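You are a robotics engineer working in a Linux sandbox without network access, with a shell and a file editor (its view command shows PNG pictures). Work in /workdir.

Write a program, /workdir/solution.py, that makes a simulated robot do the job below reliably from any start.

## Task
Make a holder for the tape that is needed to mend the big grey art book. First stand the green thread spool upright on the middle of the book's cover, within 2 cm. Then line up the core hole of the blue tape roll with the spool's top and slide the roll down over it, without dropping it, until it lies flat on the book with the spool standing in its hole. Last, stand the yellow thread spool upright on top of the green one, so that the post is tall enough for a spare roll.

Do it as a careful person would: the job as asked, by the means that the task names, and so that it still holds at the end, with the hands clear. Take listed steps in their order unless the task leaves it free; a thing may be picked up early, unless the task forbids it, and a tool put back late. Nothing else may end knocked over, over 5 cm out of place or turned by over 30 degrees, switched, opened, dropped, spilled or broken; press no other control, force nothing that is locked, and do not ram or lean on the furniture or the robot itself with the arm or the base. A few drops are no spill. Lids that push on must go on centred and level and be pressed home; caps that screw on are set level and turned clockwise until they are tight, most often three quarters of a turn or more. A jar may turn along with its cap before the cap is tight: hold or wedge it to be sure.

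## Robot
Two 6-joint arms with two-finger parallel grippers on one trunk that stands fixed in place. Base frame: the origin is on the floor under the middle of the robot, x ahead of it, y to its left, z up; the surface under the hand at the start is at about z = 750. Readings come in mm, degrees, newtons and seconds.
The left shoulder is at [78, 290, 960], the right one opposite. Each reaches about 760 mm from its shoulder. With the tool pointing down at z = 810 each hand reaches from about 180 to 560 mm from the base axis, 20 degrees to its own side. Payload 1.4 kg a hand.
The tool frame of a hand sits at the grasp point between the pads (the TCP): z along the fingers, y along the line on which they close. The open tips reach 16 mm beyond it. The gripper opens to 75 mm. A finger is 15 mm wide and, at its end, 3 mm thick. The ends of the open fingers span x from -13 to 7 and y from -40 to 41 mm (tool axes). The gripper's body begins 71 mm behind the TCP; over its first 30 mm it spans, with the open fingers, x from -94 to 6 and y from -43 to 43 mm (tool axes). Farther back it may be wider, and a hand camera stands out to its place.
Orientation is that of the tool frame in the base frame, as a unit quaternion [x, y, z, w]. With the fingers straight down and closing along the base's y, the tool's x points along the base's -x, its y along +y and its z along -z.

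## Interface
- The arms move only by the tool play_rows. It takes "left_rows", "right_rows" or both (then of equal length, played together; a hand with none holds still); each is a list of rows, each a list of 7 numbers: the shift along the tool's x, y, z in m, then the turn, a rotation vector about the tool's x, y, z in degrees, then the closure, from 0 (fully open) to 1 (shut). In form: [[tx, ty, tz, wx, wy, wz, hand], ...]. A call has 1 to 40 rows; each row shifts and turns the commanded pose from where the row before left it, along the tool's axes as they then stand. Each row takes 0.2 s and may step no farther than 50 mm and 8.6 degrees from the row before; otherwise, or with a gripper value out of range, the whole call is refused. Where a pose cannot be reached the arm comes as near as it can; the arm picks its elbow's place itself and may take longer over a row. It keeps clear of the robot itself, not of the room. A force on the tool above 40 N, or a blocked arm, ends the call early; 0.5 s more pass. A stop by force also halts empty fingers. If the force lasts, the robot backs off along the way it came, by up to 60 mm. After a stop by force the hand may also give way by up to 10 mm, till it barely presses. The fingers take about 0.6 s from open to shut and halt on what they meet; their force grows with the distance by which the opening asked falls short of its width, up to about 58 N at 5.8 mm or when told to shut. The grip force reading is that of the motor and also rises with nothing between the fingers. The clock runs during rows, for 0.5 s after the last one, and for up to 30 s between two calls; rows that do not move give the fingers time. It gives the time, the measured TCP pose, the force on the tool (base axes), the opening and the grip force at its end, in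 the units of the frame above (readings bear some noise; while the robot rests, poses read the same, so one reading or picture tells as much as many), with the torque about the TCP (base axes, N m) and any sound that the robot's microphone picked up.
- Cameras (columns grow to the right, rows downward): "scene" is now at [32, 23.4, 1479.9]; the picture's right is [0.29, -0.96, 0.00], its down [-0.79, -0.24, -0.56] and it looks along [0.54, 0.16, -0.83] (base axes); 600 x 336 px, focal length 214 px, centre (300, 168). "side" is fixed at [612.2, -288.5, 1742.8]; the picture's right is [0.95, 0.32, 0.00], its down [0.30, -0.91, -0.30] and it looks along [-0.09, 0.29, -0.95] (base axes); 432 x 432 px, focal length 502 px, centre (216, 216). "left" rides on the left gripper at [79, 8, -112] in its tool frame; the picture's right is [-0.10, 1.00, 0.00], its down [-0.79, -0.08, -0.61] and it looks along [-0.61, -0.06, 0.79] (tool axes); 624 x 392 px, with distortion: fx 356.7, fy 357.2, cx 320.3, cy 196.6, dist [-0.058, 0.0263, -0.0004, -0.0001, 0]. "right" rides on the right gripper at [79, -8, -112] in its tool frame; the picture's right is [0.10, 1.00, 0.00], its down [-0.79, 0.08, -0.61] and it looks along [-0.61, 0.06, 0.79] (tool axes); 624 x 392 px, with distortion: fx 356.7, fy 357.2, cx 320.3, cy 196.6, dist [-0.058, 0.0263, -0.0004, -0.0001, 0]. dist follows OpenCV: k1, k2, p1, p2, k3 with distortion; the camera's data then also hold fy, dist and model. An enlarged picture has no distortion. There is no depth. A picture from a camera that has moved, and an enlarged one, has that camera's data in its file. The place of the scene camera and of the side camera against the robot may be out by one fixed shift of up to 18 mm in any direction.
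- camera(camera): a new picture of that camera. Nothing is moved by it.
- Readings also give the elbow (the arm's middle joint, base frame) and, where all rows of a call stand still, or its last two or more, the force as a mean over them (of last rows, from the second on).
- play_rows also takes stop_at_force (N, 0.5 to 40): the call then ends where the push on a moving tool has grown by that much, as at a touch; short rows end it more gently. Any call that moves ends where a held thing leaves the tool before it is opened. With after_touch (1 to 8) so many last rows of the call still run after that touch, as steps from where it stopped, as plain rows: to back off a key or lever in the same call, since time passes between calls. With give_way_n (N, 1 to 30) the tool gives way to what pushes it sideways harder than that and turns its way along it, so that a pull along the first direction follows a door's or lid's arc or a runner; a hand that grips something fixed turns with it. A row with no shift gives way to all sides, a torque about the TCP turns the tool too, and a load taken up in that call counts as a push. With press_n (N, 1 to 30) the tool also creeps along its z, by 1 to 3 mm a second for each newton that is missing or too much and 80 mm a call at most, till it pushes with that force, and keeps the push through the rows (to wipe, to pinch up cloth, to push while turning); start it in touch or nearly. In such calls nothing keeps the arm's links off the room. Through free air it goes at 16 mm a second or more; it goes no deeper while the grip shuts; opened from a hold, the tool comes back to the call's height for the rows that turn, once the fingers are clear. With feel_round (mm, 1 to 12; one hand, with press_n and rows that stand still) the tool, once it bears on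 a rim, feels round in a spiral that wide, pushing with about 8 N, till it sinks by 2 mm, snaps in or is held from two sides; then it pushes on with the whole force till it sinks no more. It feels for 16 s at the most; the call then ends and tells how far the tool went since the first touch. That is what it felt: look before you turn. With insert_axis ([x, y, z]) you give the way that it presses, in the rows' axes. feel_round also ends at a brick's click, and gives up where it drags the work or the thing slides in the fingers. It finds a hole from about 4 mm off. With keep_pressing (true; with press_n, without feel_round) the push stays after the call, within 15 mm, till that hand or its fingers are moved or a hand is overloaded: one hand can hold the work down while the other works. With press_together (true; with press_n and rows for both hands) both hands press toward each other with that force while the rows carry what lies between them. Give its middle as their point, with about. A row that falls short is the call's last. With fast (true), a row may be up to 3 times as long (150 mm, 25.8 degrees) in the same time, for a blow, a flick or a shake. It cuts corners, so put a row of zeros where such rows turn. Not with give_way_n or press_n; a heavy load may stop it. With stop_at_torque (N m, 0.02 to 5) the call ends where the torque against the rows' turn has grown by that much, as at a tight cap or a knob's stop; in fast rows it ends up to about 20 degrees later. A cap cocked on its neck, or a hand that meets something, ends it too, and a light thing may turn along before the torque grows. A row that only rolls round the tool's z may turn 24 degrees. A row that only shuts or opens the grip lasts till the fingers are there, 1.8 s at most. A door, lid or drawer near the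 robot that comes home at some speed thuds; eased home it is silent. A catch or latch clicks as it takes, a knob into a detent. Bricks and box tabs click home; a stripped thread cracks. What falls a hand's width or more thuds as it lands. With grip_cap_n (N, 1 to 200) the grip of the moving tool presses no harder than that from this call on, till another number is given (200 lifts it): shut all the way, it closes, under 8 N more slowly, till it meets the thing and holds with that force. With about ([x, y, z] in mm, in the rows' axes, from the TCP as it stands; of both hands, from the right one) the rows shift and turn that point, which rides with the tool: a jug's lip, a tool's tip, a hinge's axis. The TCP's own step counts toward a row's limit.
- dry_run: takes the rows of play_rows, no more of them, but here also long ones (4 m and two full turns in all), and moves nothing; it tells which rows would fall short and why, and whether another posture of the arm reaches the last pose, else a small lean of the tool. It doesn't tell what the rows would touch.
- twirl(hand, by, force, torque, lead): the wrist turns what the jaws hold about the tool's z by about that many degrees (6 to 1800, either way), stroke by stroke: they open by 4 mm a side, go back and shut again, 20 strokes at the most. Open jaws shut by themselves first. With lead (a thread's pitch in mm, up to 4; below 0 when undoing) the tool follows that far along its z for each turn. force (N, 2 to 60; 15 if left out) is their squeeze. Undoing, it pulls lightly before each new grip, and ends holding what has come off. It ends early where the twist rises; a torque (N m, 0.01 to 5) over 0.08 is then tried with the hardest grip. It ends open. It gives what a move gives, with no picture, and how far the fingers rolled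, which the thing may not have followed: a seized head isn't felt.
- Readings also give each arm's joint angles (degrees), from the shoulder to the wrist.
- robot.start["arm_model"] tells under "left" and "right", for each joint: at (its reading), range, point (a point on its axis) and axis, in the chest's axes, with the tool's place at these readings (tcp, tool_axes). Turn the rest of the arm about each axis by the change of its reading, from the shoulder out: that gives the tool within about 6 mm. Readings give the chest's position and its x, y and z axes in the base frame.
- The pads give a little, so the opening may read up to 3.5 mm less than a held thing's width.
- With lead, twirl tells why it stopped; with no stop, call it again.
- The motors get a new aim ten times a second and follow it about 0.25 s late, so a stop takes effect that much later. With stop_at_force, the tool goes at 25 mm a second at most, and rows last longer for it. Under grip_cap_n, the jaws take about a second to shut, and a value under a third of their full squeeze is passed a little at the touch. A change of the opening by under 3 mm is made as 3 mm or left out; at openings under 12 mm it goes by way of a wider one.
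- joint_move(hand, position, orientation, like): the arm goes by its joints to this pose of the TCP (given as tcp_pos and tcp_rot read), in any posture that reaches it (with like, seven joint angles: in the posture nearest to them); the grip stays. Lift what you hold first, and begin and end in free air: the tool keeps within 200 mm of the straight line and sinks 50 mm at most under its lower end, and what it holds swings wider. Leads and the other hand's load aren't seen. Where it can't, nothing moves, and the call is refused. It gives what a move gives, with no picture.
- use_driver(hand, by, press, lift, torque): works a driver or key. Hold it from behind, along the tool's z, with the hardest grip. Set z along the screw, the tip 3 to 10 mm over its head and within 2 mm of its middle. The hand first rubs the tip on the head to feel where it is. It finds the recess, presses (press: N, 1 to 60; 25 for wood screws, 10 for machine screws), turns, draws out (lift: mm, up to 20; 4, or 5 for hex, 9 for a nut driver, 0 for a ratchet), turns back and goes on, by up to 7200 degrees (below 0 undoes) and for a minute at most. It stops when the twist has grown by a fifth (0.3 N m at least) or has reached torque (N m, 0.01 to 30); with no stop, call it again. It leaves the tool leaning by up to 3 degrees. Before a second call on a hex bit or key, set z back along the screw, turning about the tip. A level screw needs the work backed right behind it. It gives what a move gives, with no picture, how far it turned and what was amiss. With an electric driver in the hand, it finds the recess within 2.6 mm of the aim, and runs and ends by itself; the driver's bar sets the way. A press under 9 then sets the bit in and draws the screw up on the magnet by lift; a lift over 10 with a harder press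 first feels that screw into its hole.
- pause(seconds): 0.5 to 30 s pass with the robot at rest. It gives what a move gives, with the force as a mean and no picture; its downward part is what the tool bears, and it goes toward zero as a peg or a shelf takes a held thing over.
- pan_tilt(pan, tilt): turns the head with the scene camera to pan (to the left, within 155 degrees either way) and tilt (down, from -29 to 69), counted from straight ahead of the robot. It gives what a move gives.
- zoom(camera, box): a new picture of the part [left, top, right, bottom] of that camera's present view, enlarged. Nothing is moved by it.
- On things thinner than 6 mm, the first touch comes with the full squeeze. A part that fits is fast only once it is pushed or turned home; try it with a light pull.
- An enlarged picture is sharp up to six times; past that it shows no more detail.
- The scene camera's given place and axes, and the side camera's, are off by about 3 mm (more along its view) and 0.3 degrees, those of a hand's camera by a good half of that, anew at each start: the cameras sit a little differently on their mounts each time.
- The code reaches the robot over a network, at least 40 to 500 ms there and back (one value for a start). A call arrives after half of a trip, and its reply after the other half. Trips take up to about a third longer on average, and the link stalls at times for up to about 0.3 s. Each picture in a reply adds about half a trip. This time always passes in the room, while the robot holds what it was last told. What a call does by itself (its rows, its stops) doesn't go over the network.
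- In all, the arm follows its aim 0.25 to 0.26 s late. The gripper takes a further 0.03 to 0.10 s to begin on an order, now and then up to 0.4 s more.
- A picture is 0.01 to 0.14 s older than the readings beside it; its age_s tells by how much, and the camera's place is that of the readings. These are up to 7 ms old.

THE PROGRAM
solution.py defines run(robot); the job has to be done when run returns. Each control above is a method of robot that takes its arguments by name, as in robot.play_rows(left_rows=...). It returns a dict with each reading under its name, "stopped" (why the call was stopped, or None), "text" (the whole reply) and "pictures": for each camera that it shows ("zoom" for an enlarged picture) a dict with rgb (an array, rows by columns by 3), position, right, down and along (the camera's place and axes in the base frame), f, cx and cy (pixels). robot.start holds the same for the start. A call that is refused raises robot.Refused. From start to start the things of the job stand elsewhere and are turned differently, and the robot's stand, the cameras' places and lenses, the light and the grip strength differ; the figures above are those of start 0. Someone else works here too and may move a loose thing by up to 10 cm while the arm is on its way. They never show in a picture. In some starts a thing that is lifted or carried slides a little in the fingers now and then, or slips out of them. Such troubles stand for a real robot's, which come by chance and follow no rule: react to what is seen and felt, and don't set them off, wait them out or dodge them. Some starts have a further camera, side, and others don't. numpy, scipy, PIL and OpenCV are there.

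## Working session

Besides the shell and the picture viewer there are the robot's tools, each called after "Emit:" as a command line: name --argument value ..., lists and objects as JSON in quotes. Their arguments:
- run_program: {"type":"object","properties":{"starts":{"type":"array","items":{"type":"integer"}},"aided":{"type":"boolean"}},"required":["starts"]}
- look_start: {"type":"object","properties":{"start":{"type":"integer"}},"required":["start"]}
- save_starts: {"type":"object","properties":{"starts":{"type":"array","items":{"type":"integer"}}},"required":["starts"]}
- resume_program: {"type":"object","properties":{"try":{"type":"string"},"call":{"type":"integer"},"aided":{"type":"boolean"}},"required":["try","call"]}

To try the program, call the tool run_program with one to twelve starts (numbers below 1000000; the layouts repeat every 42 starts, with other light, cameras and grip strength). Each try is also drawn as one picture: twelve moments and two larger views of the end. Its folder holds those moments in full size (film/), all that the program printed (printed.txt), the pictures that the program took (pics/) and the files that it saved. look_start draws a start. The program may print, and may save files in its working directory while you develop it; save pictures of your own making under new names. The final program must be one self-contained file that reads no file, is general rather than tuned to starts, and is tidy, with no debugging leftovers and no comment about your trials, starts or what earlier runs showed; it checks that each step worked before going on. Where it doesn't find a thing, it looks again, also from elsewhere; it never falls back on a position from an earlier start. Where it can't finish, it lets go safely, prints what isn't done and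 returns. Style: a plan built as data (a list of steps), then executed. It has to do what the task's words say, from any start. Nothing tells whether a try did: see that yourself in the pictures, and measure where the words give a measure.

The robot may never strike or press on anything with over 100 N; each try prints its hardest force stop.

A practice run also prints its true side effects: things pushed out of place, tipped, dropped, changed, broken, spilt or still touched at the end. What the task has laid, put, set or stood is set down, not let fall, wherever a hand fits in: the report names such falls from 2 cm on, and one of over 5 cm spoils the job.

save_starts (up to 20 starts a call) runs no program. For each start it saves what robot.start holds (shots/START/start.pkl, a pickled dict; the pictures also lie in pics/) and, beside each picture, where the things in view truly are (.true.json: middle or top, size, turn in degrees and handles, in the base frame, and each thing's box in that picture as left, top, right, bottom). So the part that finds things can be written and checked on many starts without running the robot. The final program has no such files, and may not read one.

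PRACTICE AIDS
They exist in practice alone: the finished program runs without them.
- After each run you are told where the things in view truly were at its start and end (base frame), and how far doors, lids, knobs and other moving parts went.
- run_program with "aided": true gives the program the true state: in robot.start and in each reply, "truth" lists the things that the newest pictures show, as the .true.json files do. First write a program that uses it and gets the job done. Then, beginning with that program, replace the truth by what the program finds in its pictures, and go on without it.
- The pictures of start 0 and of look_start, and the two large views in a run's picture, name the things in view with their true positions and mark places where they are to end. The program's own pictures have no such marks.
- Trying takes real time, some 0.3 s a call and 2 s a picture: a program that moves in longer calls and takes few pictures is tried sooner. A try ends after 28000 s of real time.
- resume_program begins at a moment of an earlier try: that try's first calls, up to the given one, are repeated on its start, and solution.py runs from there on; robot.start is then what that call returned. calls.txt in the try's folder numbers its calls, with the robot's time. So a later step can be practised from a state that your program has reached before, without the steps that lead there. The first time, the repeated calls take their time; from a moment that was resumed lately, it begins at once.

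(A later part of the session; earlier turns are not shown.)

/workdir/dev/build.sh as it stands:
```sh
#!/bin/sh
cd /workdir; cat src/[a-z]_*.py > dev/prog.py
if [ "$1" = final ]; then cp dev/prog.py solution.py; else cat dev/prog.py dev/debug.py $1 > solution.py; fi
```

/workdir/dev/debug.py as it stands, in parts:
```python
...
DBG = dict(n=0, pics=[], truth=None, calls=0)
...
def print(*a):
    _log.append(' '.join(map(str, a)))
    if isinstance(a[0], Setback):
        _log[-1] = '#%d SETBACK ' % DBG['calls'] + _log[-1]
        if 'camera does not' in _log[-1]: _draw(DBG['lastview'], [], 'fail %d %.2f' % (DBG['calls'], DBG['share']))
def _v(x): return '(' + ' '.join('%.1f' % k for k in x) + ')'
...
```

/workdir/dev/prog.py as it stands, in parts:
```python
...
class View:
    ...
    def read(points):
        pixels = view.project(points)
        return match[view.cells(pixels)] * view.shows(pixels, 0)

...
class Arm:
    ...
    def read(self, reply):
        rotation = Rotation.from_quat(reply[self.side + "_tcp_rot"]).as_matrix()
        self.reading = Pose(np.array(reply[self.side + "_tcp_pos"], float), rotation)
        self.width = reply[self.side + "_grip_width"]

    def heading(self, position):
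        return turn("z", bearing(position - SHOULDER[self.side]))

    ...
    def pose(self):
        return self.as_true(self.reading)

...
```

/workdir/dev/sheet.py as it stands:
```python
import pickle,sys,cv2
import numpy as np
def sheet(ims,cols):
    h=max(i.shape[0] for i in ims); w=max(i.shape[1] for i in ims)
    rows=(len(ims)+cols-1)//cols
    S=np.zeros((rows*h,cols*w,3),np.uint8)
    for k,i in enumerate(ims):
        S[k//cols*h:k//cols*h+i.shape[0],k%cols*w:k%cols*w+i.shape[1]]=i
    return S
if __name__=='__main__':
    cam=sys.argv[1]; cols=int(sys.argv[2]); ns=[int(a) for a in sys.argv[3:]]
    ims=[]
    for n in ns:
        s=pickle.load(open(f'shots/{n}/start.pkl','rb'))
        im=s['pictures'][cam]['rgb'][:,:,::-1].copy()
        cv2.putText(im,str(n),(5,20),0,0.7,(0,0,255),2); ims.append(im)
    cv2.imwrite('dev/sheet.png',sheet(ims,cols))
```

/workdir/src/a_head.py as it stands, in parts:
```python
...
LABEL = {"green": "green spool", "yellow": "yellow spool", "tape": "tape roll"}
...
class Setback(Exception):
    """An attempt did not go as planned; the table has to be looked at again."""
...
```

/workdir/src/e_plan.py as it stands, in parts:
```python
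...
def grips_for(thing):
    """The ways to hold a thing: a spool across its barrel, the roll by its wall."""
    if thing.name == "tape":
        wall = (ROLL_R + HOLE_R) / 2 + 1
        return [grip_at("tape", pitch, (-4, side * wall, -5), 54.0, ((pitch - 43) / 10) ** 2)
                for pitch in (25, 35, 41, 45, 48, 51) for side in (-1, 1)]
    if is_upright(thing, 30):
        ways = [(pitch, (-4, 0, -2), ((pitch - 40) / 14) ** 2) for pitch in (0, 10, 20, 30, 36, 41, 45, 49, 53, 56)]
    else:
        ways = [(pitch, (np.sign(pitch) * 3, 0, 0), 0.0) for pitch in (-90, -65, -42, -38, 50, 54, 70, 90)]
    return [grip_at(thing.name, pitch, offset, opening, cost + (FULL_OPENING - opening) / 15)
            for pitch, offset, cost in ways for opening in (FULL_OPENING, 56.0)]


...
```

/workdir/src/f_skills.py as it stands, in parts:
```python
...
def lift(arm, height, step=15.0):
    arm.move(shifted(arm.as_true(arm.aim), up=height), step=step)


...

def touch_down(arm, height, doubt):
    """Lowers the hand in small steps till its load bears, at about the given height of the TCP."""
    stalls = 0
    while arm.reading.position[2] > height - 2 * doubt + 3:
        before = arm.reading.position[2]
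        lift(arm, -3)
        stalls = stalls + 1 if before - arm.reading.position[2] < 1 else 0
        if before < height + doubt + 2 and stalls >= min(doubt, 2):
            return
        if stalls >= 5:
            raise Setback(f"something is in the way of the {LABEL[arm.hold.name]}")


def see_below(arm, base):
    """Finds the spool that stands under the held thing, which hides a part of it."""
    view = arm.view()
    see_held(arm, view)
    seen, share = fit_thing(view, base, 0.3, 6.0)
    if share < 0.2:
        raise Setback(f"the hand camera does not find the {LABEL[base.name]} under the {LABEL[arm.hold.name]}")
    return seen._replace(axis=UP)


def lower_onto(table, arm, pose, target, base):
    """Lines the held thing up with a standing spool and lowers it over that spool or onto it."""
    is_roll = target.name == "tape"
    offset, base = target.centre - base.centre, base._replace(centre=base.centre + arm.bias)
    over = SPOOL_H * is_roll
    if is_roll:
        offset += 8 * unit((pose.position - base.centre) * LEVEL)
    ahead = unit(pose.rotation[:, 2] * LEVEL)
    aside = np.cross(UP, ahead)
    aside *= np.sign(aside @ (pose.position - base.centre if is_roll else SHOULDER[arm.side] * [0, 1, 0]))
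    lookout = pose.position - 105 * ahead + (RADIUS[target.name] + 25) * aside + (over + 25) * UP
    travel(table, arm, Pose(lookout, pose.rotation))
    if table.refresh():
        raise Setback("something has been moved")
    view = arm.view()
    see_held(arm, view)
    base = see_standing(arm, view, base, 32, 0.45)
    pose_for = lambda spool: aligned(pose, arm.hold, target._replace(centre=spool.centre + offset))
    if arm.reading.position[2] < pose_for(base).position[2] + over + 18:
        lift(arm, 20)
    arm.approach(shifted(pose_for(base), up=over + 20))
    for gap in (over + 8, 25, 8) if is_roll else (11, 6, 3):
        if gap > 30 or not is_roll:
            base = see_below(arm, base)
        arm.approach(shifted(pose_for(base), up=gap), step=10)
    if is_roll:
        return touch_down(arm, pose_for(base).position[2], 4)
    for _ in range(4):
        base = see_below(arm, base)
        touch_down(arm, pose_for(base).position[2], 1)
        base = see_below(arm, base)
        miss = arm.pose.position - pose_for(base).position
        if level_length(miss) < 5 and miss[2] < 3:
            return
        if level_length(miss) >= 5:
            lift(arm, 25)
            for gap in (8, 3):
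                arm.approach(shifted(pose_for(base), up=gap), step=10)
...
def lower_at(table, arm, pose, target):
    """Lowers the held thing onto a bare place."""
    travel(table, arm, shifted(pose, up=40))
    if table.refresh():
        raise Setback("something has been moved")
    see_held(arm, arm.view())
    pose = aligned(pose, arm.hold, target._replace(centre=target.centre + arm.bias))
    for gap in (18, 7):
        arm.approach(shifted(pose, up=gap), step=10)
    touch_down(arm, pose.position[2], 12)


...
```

View /workdir/dev/sheet.png

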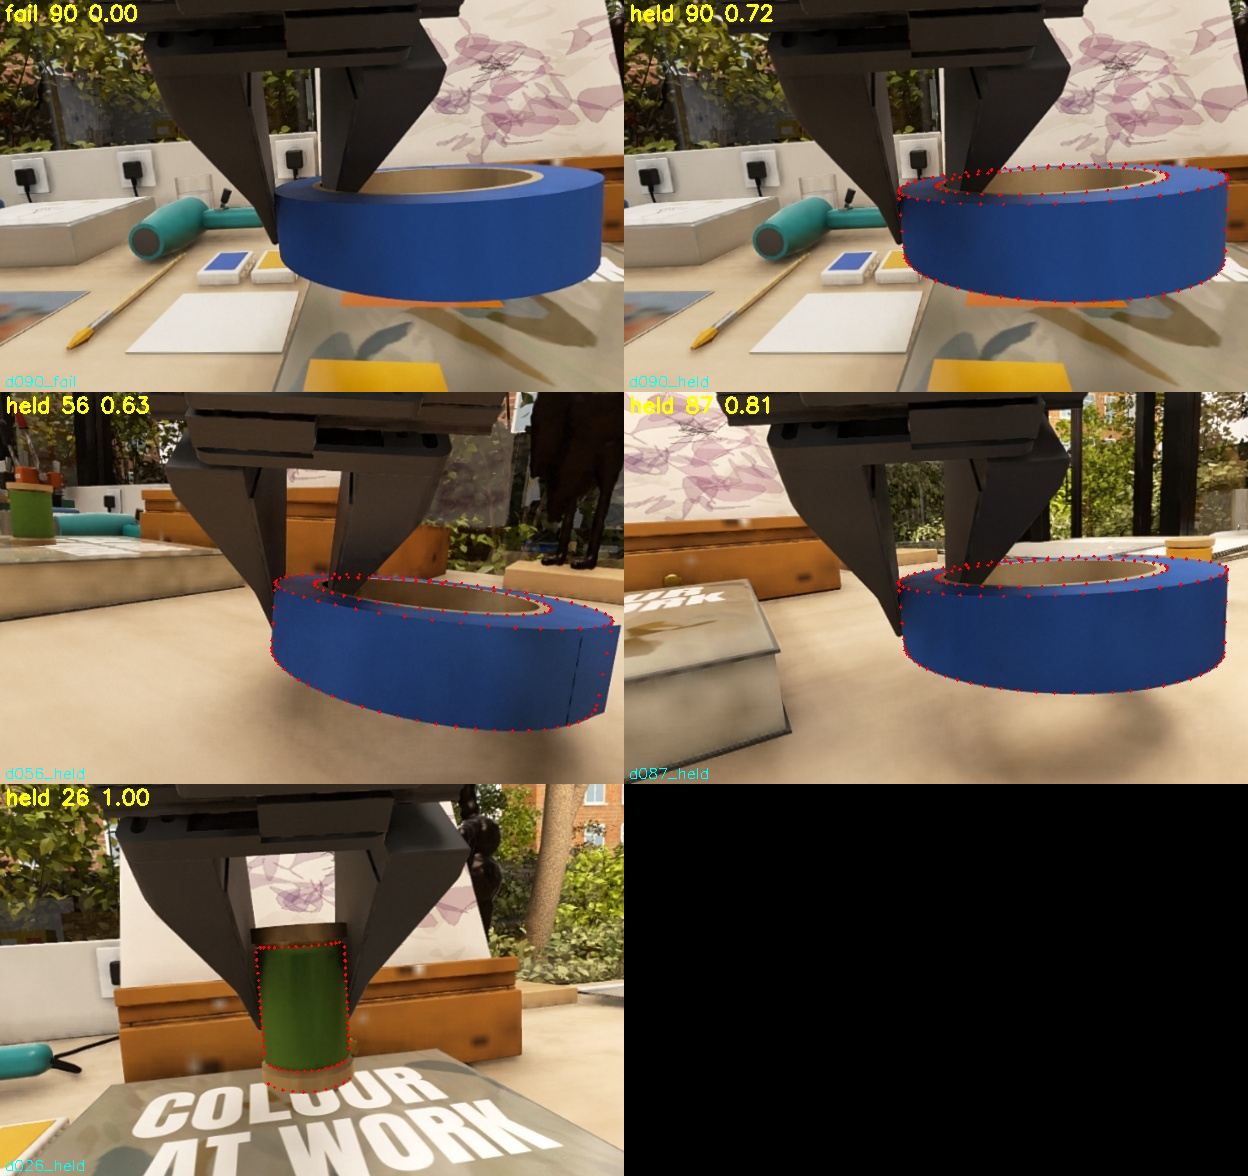

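```bash
cd /workdir; sed -n 222,240p runs/015_start30/dbg.txt | cut -c1-330; sed -n 50,80p runs/015_start9/dbg.txt | cut -c1-170; grep -c . runs/015_start30/calls.txt; sed -n 196,200p runs/015_start30/calls.txt | cut -c1-300
```

```text
  #189 refresh False
  #190 held tape s0.79 rel (-3.0 -45.5 -5.9) tilt (0.9 -0.4) 
   #191 l n3 at (403.2 356.1 776.3) lag (-3.2 2.3 0.2) d212 F (1.5 0.9 1.5) w17.9/53 
   #192 l n2 at (402.7 356.0 765.2) lag (-3.4 2.6 0.3) d210 F (0.3 -0.1 2.2) w17.9/53 
  touch, expected at 758.1
   #193 l n1 at (402.9 355.9 761.8) lag (-3.2 2.5 -0.1) d210 F (1.3 0.1 2.0) w17.9/53 
   #194 l n1 at (402.7 355.9 759.5) lag (-3.4 2.5 0.6) d210 F (-1.7 0.7 2.9) w17.9/53 
   #195 l n1 at (405.9 356.7 758.2) lag (-0.1 2.8 2.3) d210 F (-2.3 -0.4 0.6) w17.9/53 
   #196 l n1 at (407.9 355.6 757.9) lag (1.7 1.4 5.0) d210 F (-0.7 0.0 4.7) w17.9/53 
   #197 l n1 at (409.9 355.1 758.4) lag (3.6 0.6 8.5) d210 F (-1.2 1.4 7.0) w17.9/53 
#197 LETGO
  !! 198 play_rows stopped in row 1 (left hand): the force on the tool passed its limit at 40 N (the readings are from after the stop); the commanded pose is now the measured one [('stopped in row 1 (left hand)', 'the force on the tool passed its limit at 40 N (the readings are from after the stop); the commanded pose is now the
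   #198 l n2 at (409.0 355.4 755.0) lag (0.0 0.0 0.0) d210 F (-0.7 0.6 0.8) w30.8/0 
   #199 l n6 at (407.3 355.5 836.7) lag (-1.7 0.4 -3.3) d228 F (0.0 0.0 -2.2) w30.8/0 
   #200 l n15 at (201.8 518.3 1000.0) lag (-0.4 -2.4 0.0) d384 F (-1.7 -0.7 -1.3) w30.8/0 
#206 SURVEY book (646.6 206.1 787.3 87.0) green (7.1 -0.2 26.8) yellow (-162.7 -443.0 -9.2) tape (-227.9 115.3 -23.9)
#206 TAKE tape left cost 2.1 pitch 45 yaw -1 d202 hold (6.4 -48.0 0.7)
   #207 l n2 at (200.4 519.3 999.9) lag (-0.4 -0.7 -0.1) d384 F (-0.4 -0.5 -0.6) w53.8/0 
   #208 l n13 at (339.6 347.2 931.2) lag (-0.7 -0.1 1.2) d227 F (4.7 1.0 3.1) w53.8/0 
   #51 r n14 at (633.6 -308.3 780.6) lag (7.6 0.4 5.1) d372 F (6.6 -0.4 -2.4) w0.0/43 
   #52 r n5 at (621.7 -308.6 834.7) lag (-4.3 -0.1 -10.8) d376 F (-0.3 0.9 -4.5) w0.0/43 
   #53 r n18 at (200.0 -519.8 999.7) lag (-0.2 0.1 -0.3) d369 F (-4.6 1.4 -2.8) w0.0/43 
#58 SURVEY book (671.0 -30.5 786.3 4.3) green (3.3 0.0 27.0) yellow (-204.4 -373.7 -9.1) tape (2.0 -281.0 -23.7)
#58 TAKE tape right cost 5.4 pitch 48 yaw -4 d442 hold (6.4 48.0 0.4)
   #59 r n2 at (199.7 -520.1 999.9) lag (-0.1 -0.3 -0.1) d369 F (-1.7 1.1 -1.5) w53.6/0 
   #60 r n15 at (577.2 -337.8 931.0) lag (-1.6 -1.2 1.0) d380 F (-8.8 -0.8 -0.5) w53.6/0 
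   #61 r n4 at (580.8 -337.9 862.5) lag (2.0 -1.1 7.2) d356 F (1.1 -0.8 2.1) w53.6/0 
  book sides (0.9 1.0 0.9 1.0)
  #62 refresh False
  #63 see tape s0.98 moved (2.5 -5.4 -2.8) rel (75.5 36.2 -96.7) lean (-1.1 1.8)
   #64 r n5 at (624.5 -347.5 815.7) lag (-2.5 1.8 3.7) d396 F (-8.5 1.0 1.4) w53.6/0 
  #65 see tape s0.98 moved (0.6 -0.2 0.6) rel (31.4 42.8 -49.3) lean (-1.1 1.8)
   #66 r n4 at (654.1 -355.5 771.2) lag (-3.4 1.6 3.5) d425 F (-6.0 -0.3 2.7) w53.6/0 
  #67 see tape s0.65 moved (0.3 2.0 0.2) rel (1.1 50.3 -4.5) lean (-1.1 1.8)
   #68 r n2 at (655.4 -356.2 772.3) lag (-2.1 1.0 4.6) d425 F (-4.8 -0.2 2.4) w18.3/56 
   #69 r n5 at (648.1 -356.4 799.8) lag (-9.3 0.1 -17.9) d428 F (5.3 1.0 -4.4) w18.3/56 
  #70 held tape s0.63 rel (3.0 44.6 -5.8) tilt (2.2 -0.2) 
#70 PUT tape (674.3 -30.5 798.8) bias (-13.1 6.0 4.1) GOAL
   #71 r n9 at (578.9 -168.6 878.8) lag (-2.1 -1.4 -9.0) d382 F (5.8 0.5 -2.3) w18.3/56 
  book sides (0.9 0.9 0.8 0.6)
  #72 refresh False
  #73 held tape s0.57 rel (2.4 44.9 -5.6) tilt (1.4 -0.0) 
#73 SETBACK the hand camera does not find the green spool where it was
   #74 r n3 at (574.7 -170.2 911.6) lag (-6.6 -2.0 -16.2) d396 F (-1.1 -0.0 -4.7) w18.3/56 
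#74 PUT tape (674.3 -30.5 798.8) bias (-13.1 6.0 4.1) GOAL
   #75 r n3 at (576.6 -169.3 889.4) lag (-4.4 -1.5 2.0) d382 F (1.3 0.1 0.7) w18.3/56 
  book sides (0.9 1.0 0.7 0.8)
  #76 refresh False
  #77 held tape s0.55 rel (2.2 44.5 -5.7) tilt (0.7 -0.0) 
#77 SETBACK the hand camera does not find the green spool where it was
676
196 225.1 s play_rows
197 226.0 s play_rows
198 227.1 s play_rows
199 229.0 s play_rows
200 232.8 s play_rows
```

```bash
cd /workdir; cat > dev/td.py <<'E'
import re,sys,glob
for f in sum((sorted(glob.glob('/workdir/runs/%s/dbg.txt'%a)) for a in sys.argv[1:]),[]):
    L=open(f).read().split('\n'); name=''
    for i,l in enumerate(L):
        if ' PUT ' in l: name=l.split()[2]+('*' if 'GOAL' in l else '')
        if l.startswith('  touch'):
            h=float(l.split()[-1]); P=lambda l:[list(map(float,g.split())) for g in re.findall(r'\(([^)]*)\)',l)]
            j=i-1
            while not L[j].startswith('   #'): j-=1
            p=P(L[j]); out='%s %-7s %s start %+.1f lag%+.0f:'%(f.split('/')[-2][4:],name,re.search(r' d\d+',L[j]).group(),p[0][2]-h,p[1][2]); j=i+1
            while L[j].startswith('   #'):
                q=P(L[j]); out+=' %.1f/%+.1f'%(p[0][2]-q[0][2],q[1][0]-p[1][0]); p=q; j+=1
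            print(out,' end %+.1f'%(p[0][2]-h))
E
python3 dev/td.py '015*'
```

```text
start30 green*   d463 start +8.5 lag+7: 4.9/-0.8 2.2/+1.0 1.1/+0.5 2.9/+0.2 0.2/+1.2 -0.3/+1.3  end -2.5
start30 tape     d316 start +6.7 lag+1: 3.4/+0.1 2.8/-0.9 0.5/+1.7 0.7/+2.4  end -0.7
start30 tape     d214 start +6.7 lag-0: 3.5/-0.2 3.9/-0.7 2.0/+0.8 1.1/+2.4 0.2/+2.8 -0.3/+3.6  end -3.7
start30 tape     d211 start +6.0 lag-1: 2.1/-0.5 2.9/+0.9 1.0/+2.7 -0.1/+1.1 -0.5/+4.7  end +0.6
start30 tape     d210 start +7.1 lag+0: 3.4/+0.2 2.3/-0.2 1.3/+3.3 0.3/+1.8 -0.5/+1.9  end +0.3
start30 tape     d222 start +6.3 lag-1: 3.0/+0.3 2.2/+1.8 1.0/+2.2 0.3/+1.5 -0.2/+4.3  end +0.0
start30 tape     d207 start +6.4 lag-1: 2.4/-0.1 2.7/+0.8 0.8/+2.2 -0.2/+2.5  end +0.7
start30 tape     d220 start +7.5 lag+1: 3.1/+0.3 2.6/+0.2 1.1/+2.5 0.3/+2.3 -0.3/+2.6  end +0.7
start30 tape     d326 start +6.7 lag+2: 3.6/+0.0 1.4/+0.9 0.5/+2.5 0.8/+0.8  end +0.4
start30 tape     d209 start +4.3 lag-3: 2.6/+0.6 1.0/+2.1 1.1/+3.5 0.1/+1.2 -0.2/+3.8  end -0.3
start30 tape     d326 start +7.4 lag+2: 3.3/+0.2 2.8/+0.4 1.1/+2.0 0.4/+1.7 0.3/+0.8  end -0.5
start30 tape     d327 start +6.7 lag+1: 2.8/-0.7 2.5/-0.3 0.7/+2.2 0.5/+1.5  end +0.2
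start30 tape     d329 start +5.2 lag-2: 2.9/+1.6 0.8/+1.9 0.7/+2.3  end +0.8
start30 tape     d206 start +6.1 lag-1: 3.5/-0.3 2.0/+0.6 0.7/+2.7 -0.1/+2.9  end +0.0
start30 tape     d205 start +6.6 lag-0: 4.2/-0.6 1.8/-0.1 1.2/+2.9 0.2/+1.7 -0.5/+4.6  end -0.3
start30 tape     d205 start +7.4 lag+0: 4.1/-0.6 2.7/-0.4 1.0/+3.6 0.1/+2.0 -0.1/+4.1  end -0.4
start9 green*   d470 start +10.7 lag+9: 4.4/-0.3 3.4/-0.6 0.3/+0.9 0.5/+1.4  end +2.1
start9 tape     d249 start +4.5 lag-2: 2.9/+0.6 1.3/+2.6 0.7/+1.6 0.2/+2.1  end -0.6
start9 tape     d246 start +3.3 lag-4: 2.0/+1.2 0.8/+1.8 0.5/+1.8  end +0.0
start9 tape     d260 start +3.3 lag-4: 1.0/+1.5 0.8/+1.7 0.8/+2.4  end +0.7
start9 tape     d249 start +3.0 lag-4: 1.9/+1.7 0.6/+2.2 0.4/+2.6  end +0.1
start9 tape     d273 start +2.6 lag-4: 1.0/+3.4 0.6/+2.3 0.6/+1.8  end +0.4
start9 tape     d249 start +3.3 lag-4: 1.9/+0.4 0.4/+2.4 0.8/+2.8  end +0.2
start9 tape     d270 start +2.3 lag-5: 0.8/+1.6 0.5/+1.7  end +1.0
start9 tape     d261 start +4.5 lag-2: 2.1/+1.5 1.0/+2.3 0.6/+2.2 0.4/+1.8  end +0.4
start9 tape     d260 start +3.0 lag-4: 0.8/+1.5 0.5/+2.8  end +1.7
start9 tape     d260 start +2.5 lag-4: 0.8/+2.2 0.5/+2.0  end +1.2
start9 tape     d260 start +2.6 lag-4: 0.9/+1.7 0.7/+3.1  end +1.0
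start9 tape     d257 start +3.6 lag-3: 1.5/+2.9 0.8/+1.7 0.6/+2.4  end +0.7
start9 tape     d247 start +4.6 lag-2: 2.3/+0.5 2.1/+0.8 1.0/+2.9 0.2/+1.1 -0.2/+2.5  end -0.8
start9 tape     d272 start +3.0 lag-4: 1.2/+1.3 0.8/+2.6 0.6/+1.8  end +0.4
```

```bash
cd /workdir; python3 - <<'E'
p='src/f_skills.py'; s=open(p).read()
a=s.index('def touch_down'); b=s.index('def see_below')
s=s[:a]+'''def touch_down(arm, height, doubt):
    """Lowers the hand in small steps till its load bears, within doubt of the given height of the TCP.

    A hand whose load bears stops sinking and creeps outward instead.
    """
    stalls = 0
    while arm.reading.position[2] > height - doubt + 1:
        before = arm.reading.position
        lift(arm, -3)
        outward, _, rise = (arm.reading.position - before) @ arm.heading(before)
        stalls = stalls + 1 if -rise - outward / 2 < 0.6 else 0
        above = arm.reading.position[2] - height
        if stalls >= 1 and above < 3 or stalls >= 2 and above < doubt:
            return
        if stalls >= 5:
            raise Setback(f"something is in the way of the {LABEL[arm.hold.name]}")


'''+s[b:]
s=s.replace("aside @ (pose.position - base.centre if is_roll","aside @ (base.centre - pose.position if is_roll")
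s=s.replace("pose_for(base).position[2], 4)","pose_for(base).position[2], 5)").replace("pose_for(base).position[2], 1)","pose_for(base).position[2], 0)").replace("touch_down(arm, pose.position[2], 12)","touch_down(arm, pose.position[2], 16)")
open(p,'w').write(s)
p='src/e_plan.py'; s=open(p).read()
s=s.replace("(-4, side * wall, -5)","(-4, side * wall, -8)")
open(p,'w').write(s)
p='dev/debug.py'; s=open(p).read()
s=s.replace("""        if 'camera does not' in""","""        DBG['n'] += 1
        if DBG['n'] > 5: raise RuntimeError('too many setbacks')
        if 'camera does not' in""")
open(p,'w').write(s)
E
dev/build.sh
```

```text
(no output)
```

Emit:
run_program --starts '[30,9,37]'

```text
start 30: the program ran to its end; ended at 218 s after 167 calls; force stops 0; side effects: thread spool is still touched; picture: runs/016_start30/film.png
truly, at the start (base frame, mm): thread spool middle [518.0, -79.0, 777.0], turned 106.0 degrees; art book middle [645.0, 197.0, 768.0], turned -93.0 degrees; masking tape middle [663.0, -165.0, 762.0], turned -22.0 degrees; thread spool middle [483.0, -247.0, 777.0], turned 117.0 degrees
truly, at the end (base frame, mm): thread spool middle [649.0, 196.0, 813.0], turned 137.0 degrees; art book middle [645.0, 197.0, 768.0], turned -93.0 degrees; masking tape middle [653.0, 204.0, 798.0], turned 46.0 degrees; thread spool middle [643.0, 197.0, 980.0], turned -179.0 degrees; flower study middle [932.0, 129.0, 969.0], turned -90.0 degrees; watercolour pan middle [770.0, 375.0, 758.0], turned 180.0 degrees; blank watercolour board middle [665.0, 405.0, 751.0], turned -90.0 degrees; watercolour pan middle [770.0, 435.0, 758.0], turned 180.0 degrees; table easel middle [975.0, 130.0, 971.0], turned -90.0 degrees; table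 easel drawer middle [938.0, 130.0, 776.0], slid to 0.0 (shut 0.0, open 150.0); wash brush middle [725.0, 515.0, 755.0], turned -178.0 degrees; paint dryer power switch middle [920.0, 481.0, 820.0], turned to -0.0 degrees (shut 0.0, open 50.0)
truly, parts that move: table easel drawer slides from 0 (shut) to 150 (open) mm: 0 at the start, 0 to 0 on the way, 0 at the end; paint dryer power switch turns from 0 (shut) to 50 (open) degrees: -0 at the start, -0 to -0 on the way, -0 at the end
Not done: stand the yellow spool on top of the green one

start 9: the program ran to its end; ended at 158 s after 135 calls; force stops 0; side effects: thread spool is still touched; picture: runs/016_start9/film.png
truly, at the start (base frame, mm): thread spool middle [477.0, -143.0, 777.0], turned -81.0 degrees; art book middle [655.0, -25.0, 768.0], turned -176.0 degrees; masking tape middle [786.0, -311.0, 762.0], turned -46.0 degrees; thread spool middle [451.0, -398.0, 777.0], turned -121.0 degrees
truly, at the end (base frame, mm): thread spool middle [662.0, -26.0, 813.0], turned -81.0 degrees; art book middle [655.0, -25.0, 768.0], turned -176.0 degrees; masking tape middle [665.0, -36.0, 798.0], turned -30.0 degrees; thread spool middle [703.0, -11.0, 900.0], turned -91.0 degrees; watercolour pan middle [820.0, 175.0, 758.0], turned 180.0 degrees; blank watercolour board middle [715.0, 205.0, 751.0], turned -90.0 degrees; flower study middle [982.0, -71.0, 969.0], turned -90.0 degrees; watercolour pan middle [820.0, 235.0, 758.0], turned 180.0 degrees; table easel drawer middle [988.0, -70.0, 776.0], slid to 0.0 (shut 0.0, open 150.0); table easel middle [1025.0, -70.0, 971.0], turned -90.0 degrees; wash brush middle [775.0, 315.0, 755.0], turned -178.0 degrees; paint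 dryer power switch middle [970.0, 280.0, 820.0], turned to -0.0 degrees (shut 0.0, open 50.0); paint dryer middle [925.0, 297.0, 784.0], turned 0.0 degrees
truly, parts that move: table easel drawer slides from 0 (shut) to 150 (open) mm: 0 at the start, 0 to 0 on the way, 0 at the end; paint dryer power switch turns from 0 (shut) to 50 (open) degrees: -0 at the start, -0 to -0 on the way, -0 at the end
CRASH ^^^^^^^^^^^^^^^^^^^^^
  File "solution.py", line 1208, in deliver
    print(setback)
    ~~~~~^^^^^^^^^
  File "solution.py", line 1269, in print
    if DBG['n'] > 5: raise RuntimeError('too many setbacks')
                     ^^^^^^^^^^^^^^^^^^^^^^^^^^^^^^^^^^^^^^^
RuntimeError: too many setbacks

Traceback (most recent call last):
  File "solution.py", line 1206, in deliver
    return set_down(table, arm, target if attempt == 0 else nearest_spo

start 37: the program ran to its end; ended at 43 s after 52 calls; force stops 0; side effects: none; picture: runs/016_start37/film.png
truly, at the start (base frame, mm): thread spool middle [331.0, -35.0, 777.0], turned 104.0 degrees; art book middle [607.0, -80.0, 768.0], turned 132.0 degrees; masking tape middle [469.0, -285.0, 762.0], turned -45.0 degrees; thread spool middle [316.0, -139.0, 777.0], turned -22.0 degrees
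truly, at the end (base frame, mm): thread spool middle [331.0, -35.0, 777.0], turned 104.0 degrees; art book middle [607.0, -80.0, 768.0], turned 132.0 degrees; masking tape middle [469.0, -285.0, 762.0], turned -45.0 degrees; thread spool middle [316.0, -139.0, 777.0], turned -22.0 degrees; drawing folder middle [279.0, -718.0, 766.0], turned 137.0 degrees; sketchbook middle [124.0, -746.0, 761.0], turned 137.0 degrees; sketchbook middle [141.0, -750.0, 755.0], turned 132.0 degrees
Not done: stand the green spool on the middle of the book; slide the tape roll down over the green spool; stand the yellow spool on top of the green o
```

```bash
cd /workdir; cat runs/016_start37/dbg.txt | cut -c1-170 | head -30; echo; grep -n 'PUT yellow.*GOAL' runs/016_start30/dbg.txt | head -1 | cut -d: -f1 > /tmp/n; tail -n +$(cat /tmp/n) runs/016_start30/dbg.txt | cut -c1-150 | head -60
```

```text
   #1 l n25 at (197.7 517.1 1000.0) lag (-3.7 0.4 0.0) d374 F (-4.4 -1.3 -2.5) w75.0/0 
   #2 r n15 at (196.7 -517.6 999.0) lag (-3.8 -1.5 -1.0) d374 F (-4.4 1.0 -3.7) w75.0/0 
#52 SURVEY book None
Not done: stand the green spool on the middle of the book; slide the tape roll down over the green spool; stand the yellow spool on top of the green one

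#146 PUT yellow (650.9 205.0 868.7) bias (-55.2 17.5 -10.7) GOAL
   #147 l n12 at (505.0 280.2 881.8) lag (-2.9 1.1 -1.9) d284 F (-6.5 -1.3 0.4) w31.2/53 
  book sides (0.8 0.9 1.0 1.0)
  #148 refresh False
  #149 held yellow s0.90 rel (-9.8 0.3 -1.1) tilt (4.7 -0.9) 
  #149 see green s0.64 moved (54.7 -27.8 -9.6) rel (147.9 -81.3 -87.5) lean (-4.3 -1.3)
   #150 l n12 at (659.7 191.3 872.3) lag (-2.0 0.5 1.9) d419 F (-10.2 0.3 -0.2) w31.2/53 
  #151 held yellow s0.83 rel (-8.8 -1.0 -2.0) tilt (0.5 -0.1) 
#151 SETBACK the hand camera does not find the green spool under the yellow spool
   #152 l n3 at (659.4 191.6 895.4) lag (-2.4 0.8 -15.0) d428 F (-0.3 -0.3 -3.4) w31.2/53 
#152 PUT yellow (650.9 205.0 868.7) bias (-55.2 17.5 -10.7) GOAL
   #153 l n8 at (506.6 277.6 880.1) lag (0.1 -0.8 -5.0) d264 F (6.0 -1.1 -1.2) w31.2/53 
  book sides (0.7 0.9 1.0 1.0)
  #154 refresh False
  #155 held yellow s0.83 rel (-10.1 0.2 -1.9) tilt (-2.0 0.4) 
  #155 see green s0.62 moved (56.0 -26.6 -10.4) rel (147.8 -77.1 -86.6) lean (-4.3 -1.3)
   #156 l n12 at (659.1 193.7 869.3) lag (-1.3 0.1 0.1) d427 F (-11.5 0.3 0.7) w31.2/53 
  #157 held yellow s0.83 rel (-8.4 -1.1 -1.8) tilt (3.5 -0.4) 
#157 SETBACK the hand camera does not find the green spool under the yellow spool
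   #158 l n3 at (660.0 193.8 892.5) lag (-0.4 0.4 -16.7) d436 F (-1.8 1.4 -2.6) w31.2/52 
#158 PUT yellow (650.9 205.0 868.7) bias (-55.2 17.5 -10.7) GOAL
   #159 l n7 at (507.2 277.4 890.0) lag (1.6 -0.3 -5.4) d264 F (5.6 0.3 -0.6) w31.2/53 
   #160 l n1 at (507.0 277.5 888.7) lag (1.4 -0.2 3.3) d260 F (0.0 -0.5 3.2) w31.2/53 
  book sides (0.6 0.9 1.0 1.0)
  #161 refresh False
  #162 held yellow s0.82 rel (-9.2 -0.2 -2.4) tilt (-1.8 0.6) 
  #162 see green s0.63 moved (56.9 -27.2 -11.1) rel (148.3 -77.6 -95.9) lean (-4.3 -1.3)
   #163 l n12 at (658.4 194.1 868.8) lag (-0.9 1.6 3.0) d418 F (-10.2 1.5 0.4) w31.2/53 
  #164 held yellow s0.85 rel (-8.9 -0.9 -2.1) tilt (1.0 0.0) 
#164 SETBACK the hand camera does not find the green spool under the yellow spool
   #165 l n3 at (656.5 193.7 893.8) lag (-2.7 0.8 -12.0) d427 F (-0.3 0.9 -2.9) w31.2/53 
#165 PUT yellow (412.0 20.0 778.7) bias (-55.2 17.5 -10.7) 
#165 SETBACK the yellow spool cannot be set down there as it is held
   #166 l n3 at (656.8 193.4 931.3) lag (-2.3 0.6 -14.5) d439 F (-2.9 0.6 -3.6) w31.2/53 
#166 PUT yellow (412.0 20.0 778.7) bias (-55.2 17.5 -10.7) 
#166 SETBACK the yellow spool cannot be set down there as it is held
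   #167 l n3 at (658.0 193.5 970.3) lag (-1.2 0.9 -15.5) d455 F (-2.8 0.6 -3.4) w31.2/53 
Not done: stand the yellow spool on top of the green one
```

```bash
cd /workdir; grep -n 'PUT tape.*GOAL' runs/016_start30/dbg.txt | head -1 | cut -d: -f1 > /tmp/n; tail -n +$(cat /tmp/n) runs/016_start30/dbg.txt | cut -c1-150 | head -70; ls runs/016_start37/pics | head -20
```

```text
#82 PUT tape (650.9 205.1 800.2) bias (1.8 -4.6 -8.6) GOAL
   #83 l n7 at (549.7 148.7 878.5) lag (-3.3 -1.8 -1.4) d410 F (-3.3 0.1 -0.6) w18.6/53 
  book sides (0.4 0.7 0.7 0.6)
  #84 find green s0.00 {'standing_only': True} None
  #84 refresh False
  #85 held tape s0.84 rel (20.5 -41.6 -9.2) tilt (0.4 -0.1) 
  #85 see green s0.97 moved (3.9 -4.4 2.8) rel (87.0 75.6 -69.8) lean (-4.3 -5.3)
   #86 l n10 at (643.1 248.5 874.6) lag (-5.9 -1.5 -2.8) d477 F (-1.9 0.5 -0.9) w18.6/53 
  #87 held tape s0.82 rel (11.6 -44.9 -9.7) tilt (0.9 -0.2) 
  #87 below s0.98 moved (-5.7 -1.4 -2.8) OVER (0.7 8.5 19.5)
   #88 l n2 at (642.5 248.3 863.9) lag (-3.4 -0.9 0.9) d470 F (0.4 -0.6 1.0) w18.6/53 
   #89 l n4 at (638.5 248.2 826.0) lag (-4.9 -0.8 0.9) d460 F (-0.4 -0.7 2.0) w18.6/52 
   #90 l n2 at (639.9 248.7 808.4) lag (-5.0 -0.1 0.3) d459 F (-0.8 0.0 2.9) w18.6/53 
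  touch, expected at 801.0
   #91 l n1 at (641.1 248.2 807.3) lag (-3.8 -0.5 2.2) d458 F (-0.6 -0.2 1.0) w18.6/53 
   #92 l n1 at (641.0 248.0 803.6) lag (-3.9 -0.7 1.5) d458 F (-1.6 -0.0 1.9) w18.6/53 
   #93 l n1 at (641.9 248.1 802.1) lag (-3.0 -0.5 3.0) d458 F (-4.0 0.5 2.3) w18.6/53 
   #94 l n1 at (644.0 248.0 801.5) lag (-0.9 -0.4 5.4) d457 F (2.5 -0.4 0.9) w18.6/53 
#94 LETGO
   #95 l n2 at (645.0 247.1 802.0) lag (0.2 -1.2 5.9) d457 F (0.2 0.5 1.3) w30.6/0 
   #96 l n6 at (641.4 248.8 867.3) lag (-3.5 0.2 -13.8) d474 F (2.6 -1.1 -2.3) w30.6/0 
   #97 l n18 at (198.6 518.2 998.1) lag (-2.3 0.2 -1.9) d388 F (-4.7 -0.1 -4.1) w30.6/0 
#102 SURVEY book (646.3 206.3 787.7 87.0) green (4.5 -1.3 26.9) yellow (-162.6 -443.0 -9.2) tape (8.0 7.3 12.0)
#102 TAKE yellow right cost 5.1 pitch 42 yaw 1 d287 hold (4.3 0.0 -1.1)
   #103 r n2 at (199.2 -518.4 1000.2) lag (-1.8 0.2 0.2) d379 F (-1.6 0.6 -0.8) w75.0/0 
   #104 r n15 at (424.7 -258.7 932.8) lag (-1.6 -2.6 2.8) d292 F (2.1 -1.2 1.8) w75.0/0 
   #105 r n4 at (427.7 -256.6 869.7) lag (1.7 -0.8 4.2) d257 F (-0.0 -1.2 2.1) w75.0/0 
  book sides (0.9 0.7 1.0 1.0)
  #106 refresh False
  #107 see yellow s0.96 moved (0.7 -1.9 -3.9) rel (61.5 1.9 -99.9) lean (-1.5 -1.1)
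   #108 r n5 at (464.9 -251.7 821.2) lag (-3.4 -1.1 2.2) d280 F (-5.5 -0.3 2.1) w75.0/0 
  #109 see yellow s0.97 moved (0.5 1.0 1.0) rel (24.5 2.4 -50.4) lean (-1.5 -1.1)
   #110 r n4 at (493.2 -244.8 771.9) lag (-2.9 -0.2 1.3) d300 F (-3.2 -1.3 3.0) w75.0/0 
  #111 see yellow s1.00 moved (0.4 0.4 1.0) rel (-4.0 -0.6 -0.2) lean (-1.4 -0.7)
   #112 r n2 at (495.9 -244.8 773.3) lag (-0.2 -0.6 2.7) d300 F (-1.6 -1.0 1.8) w29.6/53 
   #113 r n5 at (491.6 -245.3 813.1) lag (-4.5 -0.5 -7.5) d308 F (0.1 -0.9 -3.2) w29.6/53 
  #114 held yellow s0.98 rel (-6.8 0.0 -1.1) tilt (1.0 -0.3) 
#114 PUT yellow (412.0 -4.0 778.7) bias (5.6 -9.2 -6.8) 
   #115 r n10 at (421.0 -10.0 814.8) lag (-2.1 0.5 1.7) d331 F (-8.1 -1.0 0.7) w29.6/53 
  book sides (1.0 0.8 1.0 1.0)
  #116 refresh False
  #117 held yellow s0.92 rel (-7.2 -0.8 -0.8) tilt (-0.2 -0.6) 
   #118 r n3 at (422.2 -8.5 791.8) lag (-2.8 0.5 2.8) d329 F (-3.6 0.2 1.5) w29.6/53 
   #119 r n2 at (424.2 -7.8 780.3) lag (-1.4 -0.2 3.5) d329 F (-1.5 0.3 4.2) w29.6/53 
  touch, expected at 772.7
   #120 r n1 at (424.0 -7.0 777.3) lag (-1.1 0.5 3.5) d329 F (-1.8 -0.8 1.6) w29.6/53 
   #121 r n1 at (424.8 -6.4 775.7) lag (-0.1 0.5 4.9) d328 F (-0.2 -1.2 2.2) w29.6/53 
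   #122 r n1 at (425.7 -5.5 774.2) lag (1.2 0.7 6.4) d328 F (-4.4 -1.1 4.9) w29.6/53 
   #123 r n1 at (427.3 -4.2 774.5) lag (3.3 0.7 9.7) d328 F (-1.9 0.2 3.1) w29.6/53 
#123 LETGO
   #124 r n2 at (427.6 -4.6 774.5) lag (3.2 0.2 9.7) d328 F (-3.4 -0.5 2.3) w65.5/0 
   #125 r n6 at (422.6 -9.8 842.0) lag (-3.9 -0.8 -7.8) d343 F (-2.1 -0.2 -2.8) w65.5/0 
   #126 r n23 at (200.7 -517.0 998.5) lag (-2.1 2.2 -1.5) d376 F (-3.9 0.6 -2.5) w65.5/0 
#131 SURVEY book (646.3 206.2 787.7 87.0) green (4.6 -1.2 26.9) yellow (-227.3 -206.5 -9.1) tape (8.0 7.3 12.1)
#131 TAKE yellow left cost 1.2 pitch 54 yaw -0 d285 hold (4.0 0.0 -2.0)
   #132 l n2 at (198.5 519.2 999.4) lag (-1.5 0.8 -0.6) d388 F (-2.7 -0.3 -1.8) w74.7/0 
   #133 l n22 at (359.3 51.7 927.5) lag (-6.9 4.3 -2.5) d278 F (-6.0 0.6 -1.3) w74.7/0 
   #134 l n5 at (362.3 43.6 849.0) lag (0.6 0.0 2.5) d239 F (-0.1 -0.1 2.5) w74.7/0 
  book sides (0.9 0.6 0.9 1.0)
  #136 find yellow s0.27 {'standing_only': True} (946.6 173.5 778.8)
  #136 refresh False
  #137 see yellow s0.64 moved (-56.6 -21.3 -2.6) rel (19.3 -20.4 -81.5) lean (-4.3 -5.3)
   #138 l n3 at (345.7 31.2 815.1) lag (0.6 0.4 2.1) d229 F (0.8 1.5 0.7) w74.7/0 
  #139 see yellow s1.00 moved (-1.8 0.2 -0.1) rel (22.2 1.2 -47.8) lean (-4.3 -3.1)
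   #140 l n4 at (361.0 16.4 767.6) lag (-4.3 -1.4 0.4) d243 F (-2.7 -1.2 2.9) w74.7/0 
  #141 see yellow s0.98 moved (1.9 1.4 0.6) rel (2.8 2.9 0.4) lean (-4.1 -2.7)
   #142 l n1 at (371.0 12.5 768.7) lag (-1.2 -0.5 1.5) d248 F (1.1 -2.0 1.7) w74.7/0 
  #143 see yellow s1.00 moved (-1.4 -0.4 0.0) rel (-8.6 -1.4 -0.7) lean (-4.3 -1.3)
   #144 l n2 at (371.4 11.9 768.3) lag (-0.5 -0.7 1.1) d248 F (-0.2 -1.4 2.0) w31.2/53 
   #145 l n5 at (369.2 14.1 811.0) lag (-3.6 -0.5 -6.2) d252 F (-0.2 0.4 -3.5) w31.2/53 
000_left.json
000_left.png
000_right.json
000_right.png
000_scene.json
000_scene.png
000_side.json
000_side.png
006_scene.json
006_scene.png
007_zoom.json
007_zoom.png
008_zoom.json
008_zoom.png
009_zoom.json
009_zoom.png
011_scene.json
011_scene.png
012_zoom.json
012_zoom.png
```

```bash
cd /workdir; python3 - <<'E'
import cv2,sys; sys.path.insert(0,'dev')
from sheet import sheet
import glob
f=['runs/016_start30/d149_see.jpg','runs/016_start30/d151_fail.jpg','runs/016_start30/d087_held.jpg','runs/016_start30/d085_see.jpg','runs/016_start37/pics/007_zoom.png','runs/016_start37/pics/008_zoom.png']
cv2.imwrite('dev/sheet.png',sheet([cv2.imread(k) for k in f],2))
E
grep -v '^   #' runs/016_start9/dbg.txt | grep -A14 'PUT yellow.*GOAL' | head -30 | cut -c1-150
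```

```text
#121 PUT yellow (677.8 -29.5 867.6) bias (-13.3 5.4 2.6) GOAL
  book sides (0.8 0.9 0.8 0.8)
  #123 refresh False
  #124 held yellow s0.65 rel (-5.2 1.9 -1.9) tilt (1.4 0.3) 
  #124 see green s0.78 moved (4.5 3.9 -6.7) rel (104.9 45.8 -92.0) lean (-2.3 5.4)
  #126 held yellow s0.65 rel (-4.5 1.1 -1.6) tilt (-3.8 -0.1) 
#126 SETBACK the hand camera does not find the green spool under the yellow spool
#127 PUT yellow (677.8 -29.5 867.6) bias (-13.3 5.4 2.6) GOAL
  book sides (0.8 0.9 0.8 0.1)
  #129 refresh False
  #130 held yellow s0.83 rel (-6.2 0.5 -2.7) tilt (7.4 0.8) 
  #130 see green s0.69 moved (51.6 12.9 -18.0) rel (153.0 51.7 -91.3) lean (-2.3 5.4)
  #132 held yellow s0.62 rel (0.2 1.6 -7.0) tilt (29.9 2.6) 
#132 SETBACK the hand camera does not find the green spool under the yellow spool
  !! 133 play_rows None [('right hand out of reach, approached as far as the arm can', 'row 2 (row 2: the arm is stretched; short by 7.0 mm and 0.0 de
#133 PUT yellow (677.8 -29.5 867.6) bias (-13.3 5.4 2.6) GOAL
#133 SETBACK the yellow spool cannot be set down there as it is held
  !! 134 play_rows None [('right hand out of reach, approached as far as the arm can', 'row 2 (row 2: the arm is stretched; short by 7.0 mm and 0.0 de
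#134 PUT yellow (496.0 -412.0 777.6) bias (-13.3 5.4 2.6) 
#134 SETBACK the yellow spool cannot be set down there as it is held
  !! 135 play_rows None [('right hand out of reach, approached as far as the arm can', 'row 2 (row 2: the arm is stretched; short by 14.0 mm and 0.0 d
#135 PUT yellow (496.0 -412.0 777.6) bias (-13.3 5.4 2.6) 
#135 SETBACK the yellow spool cannot be set down there as it is held
Traceback (most recent call last):
  File "solution.py", line 1206, in deliver
    return set_down(table, arm, target if attempt == 0 else nearest_spot(table, arm))
  File "solution.py", line 1276, in w
    r = f(*a, **k)
  File "solution.py", line 1134, in set_down
    raise Setback(f"the {LABEL[target.name]} cannot be set down there as it is held")
```

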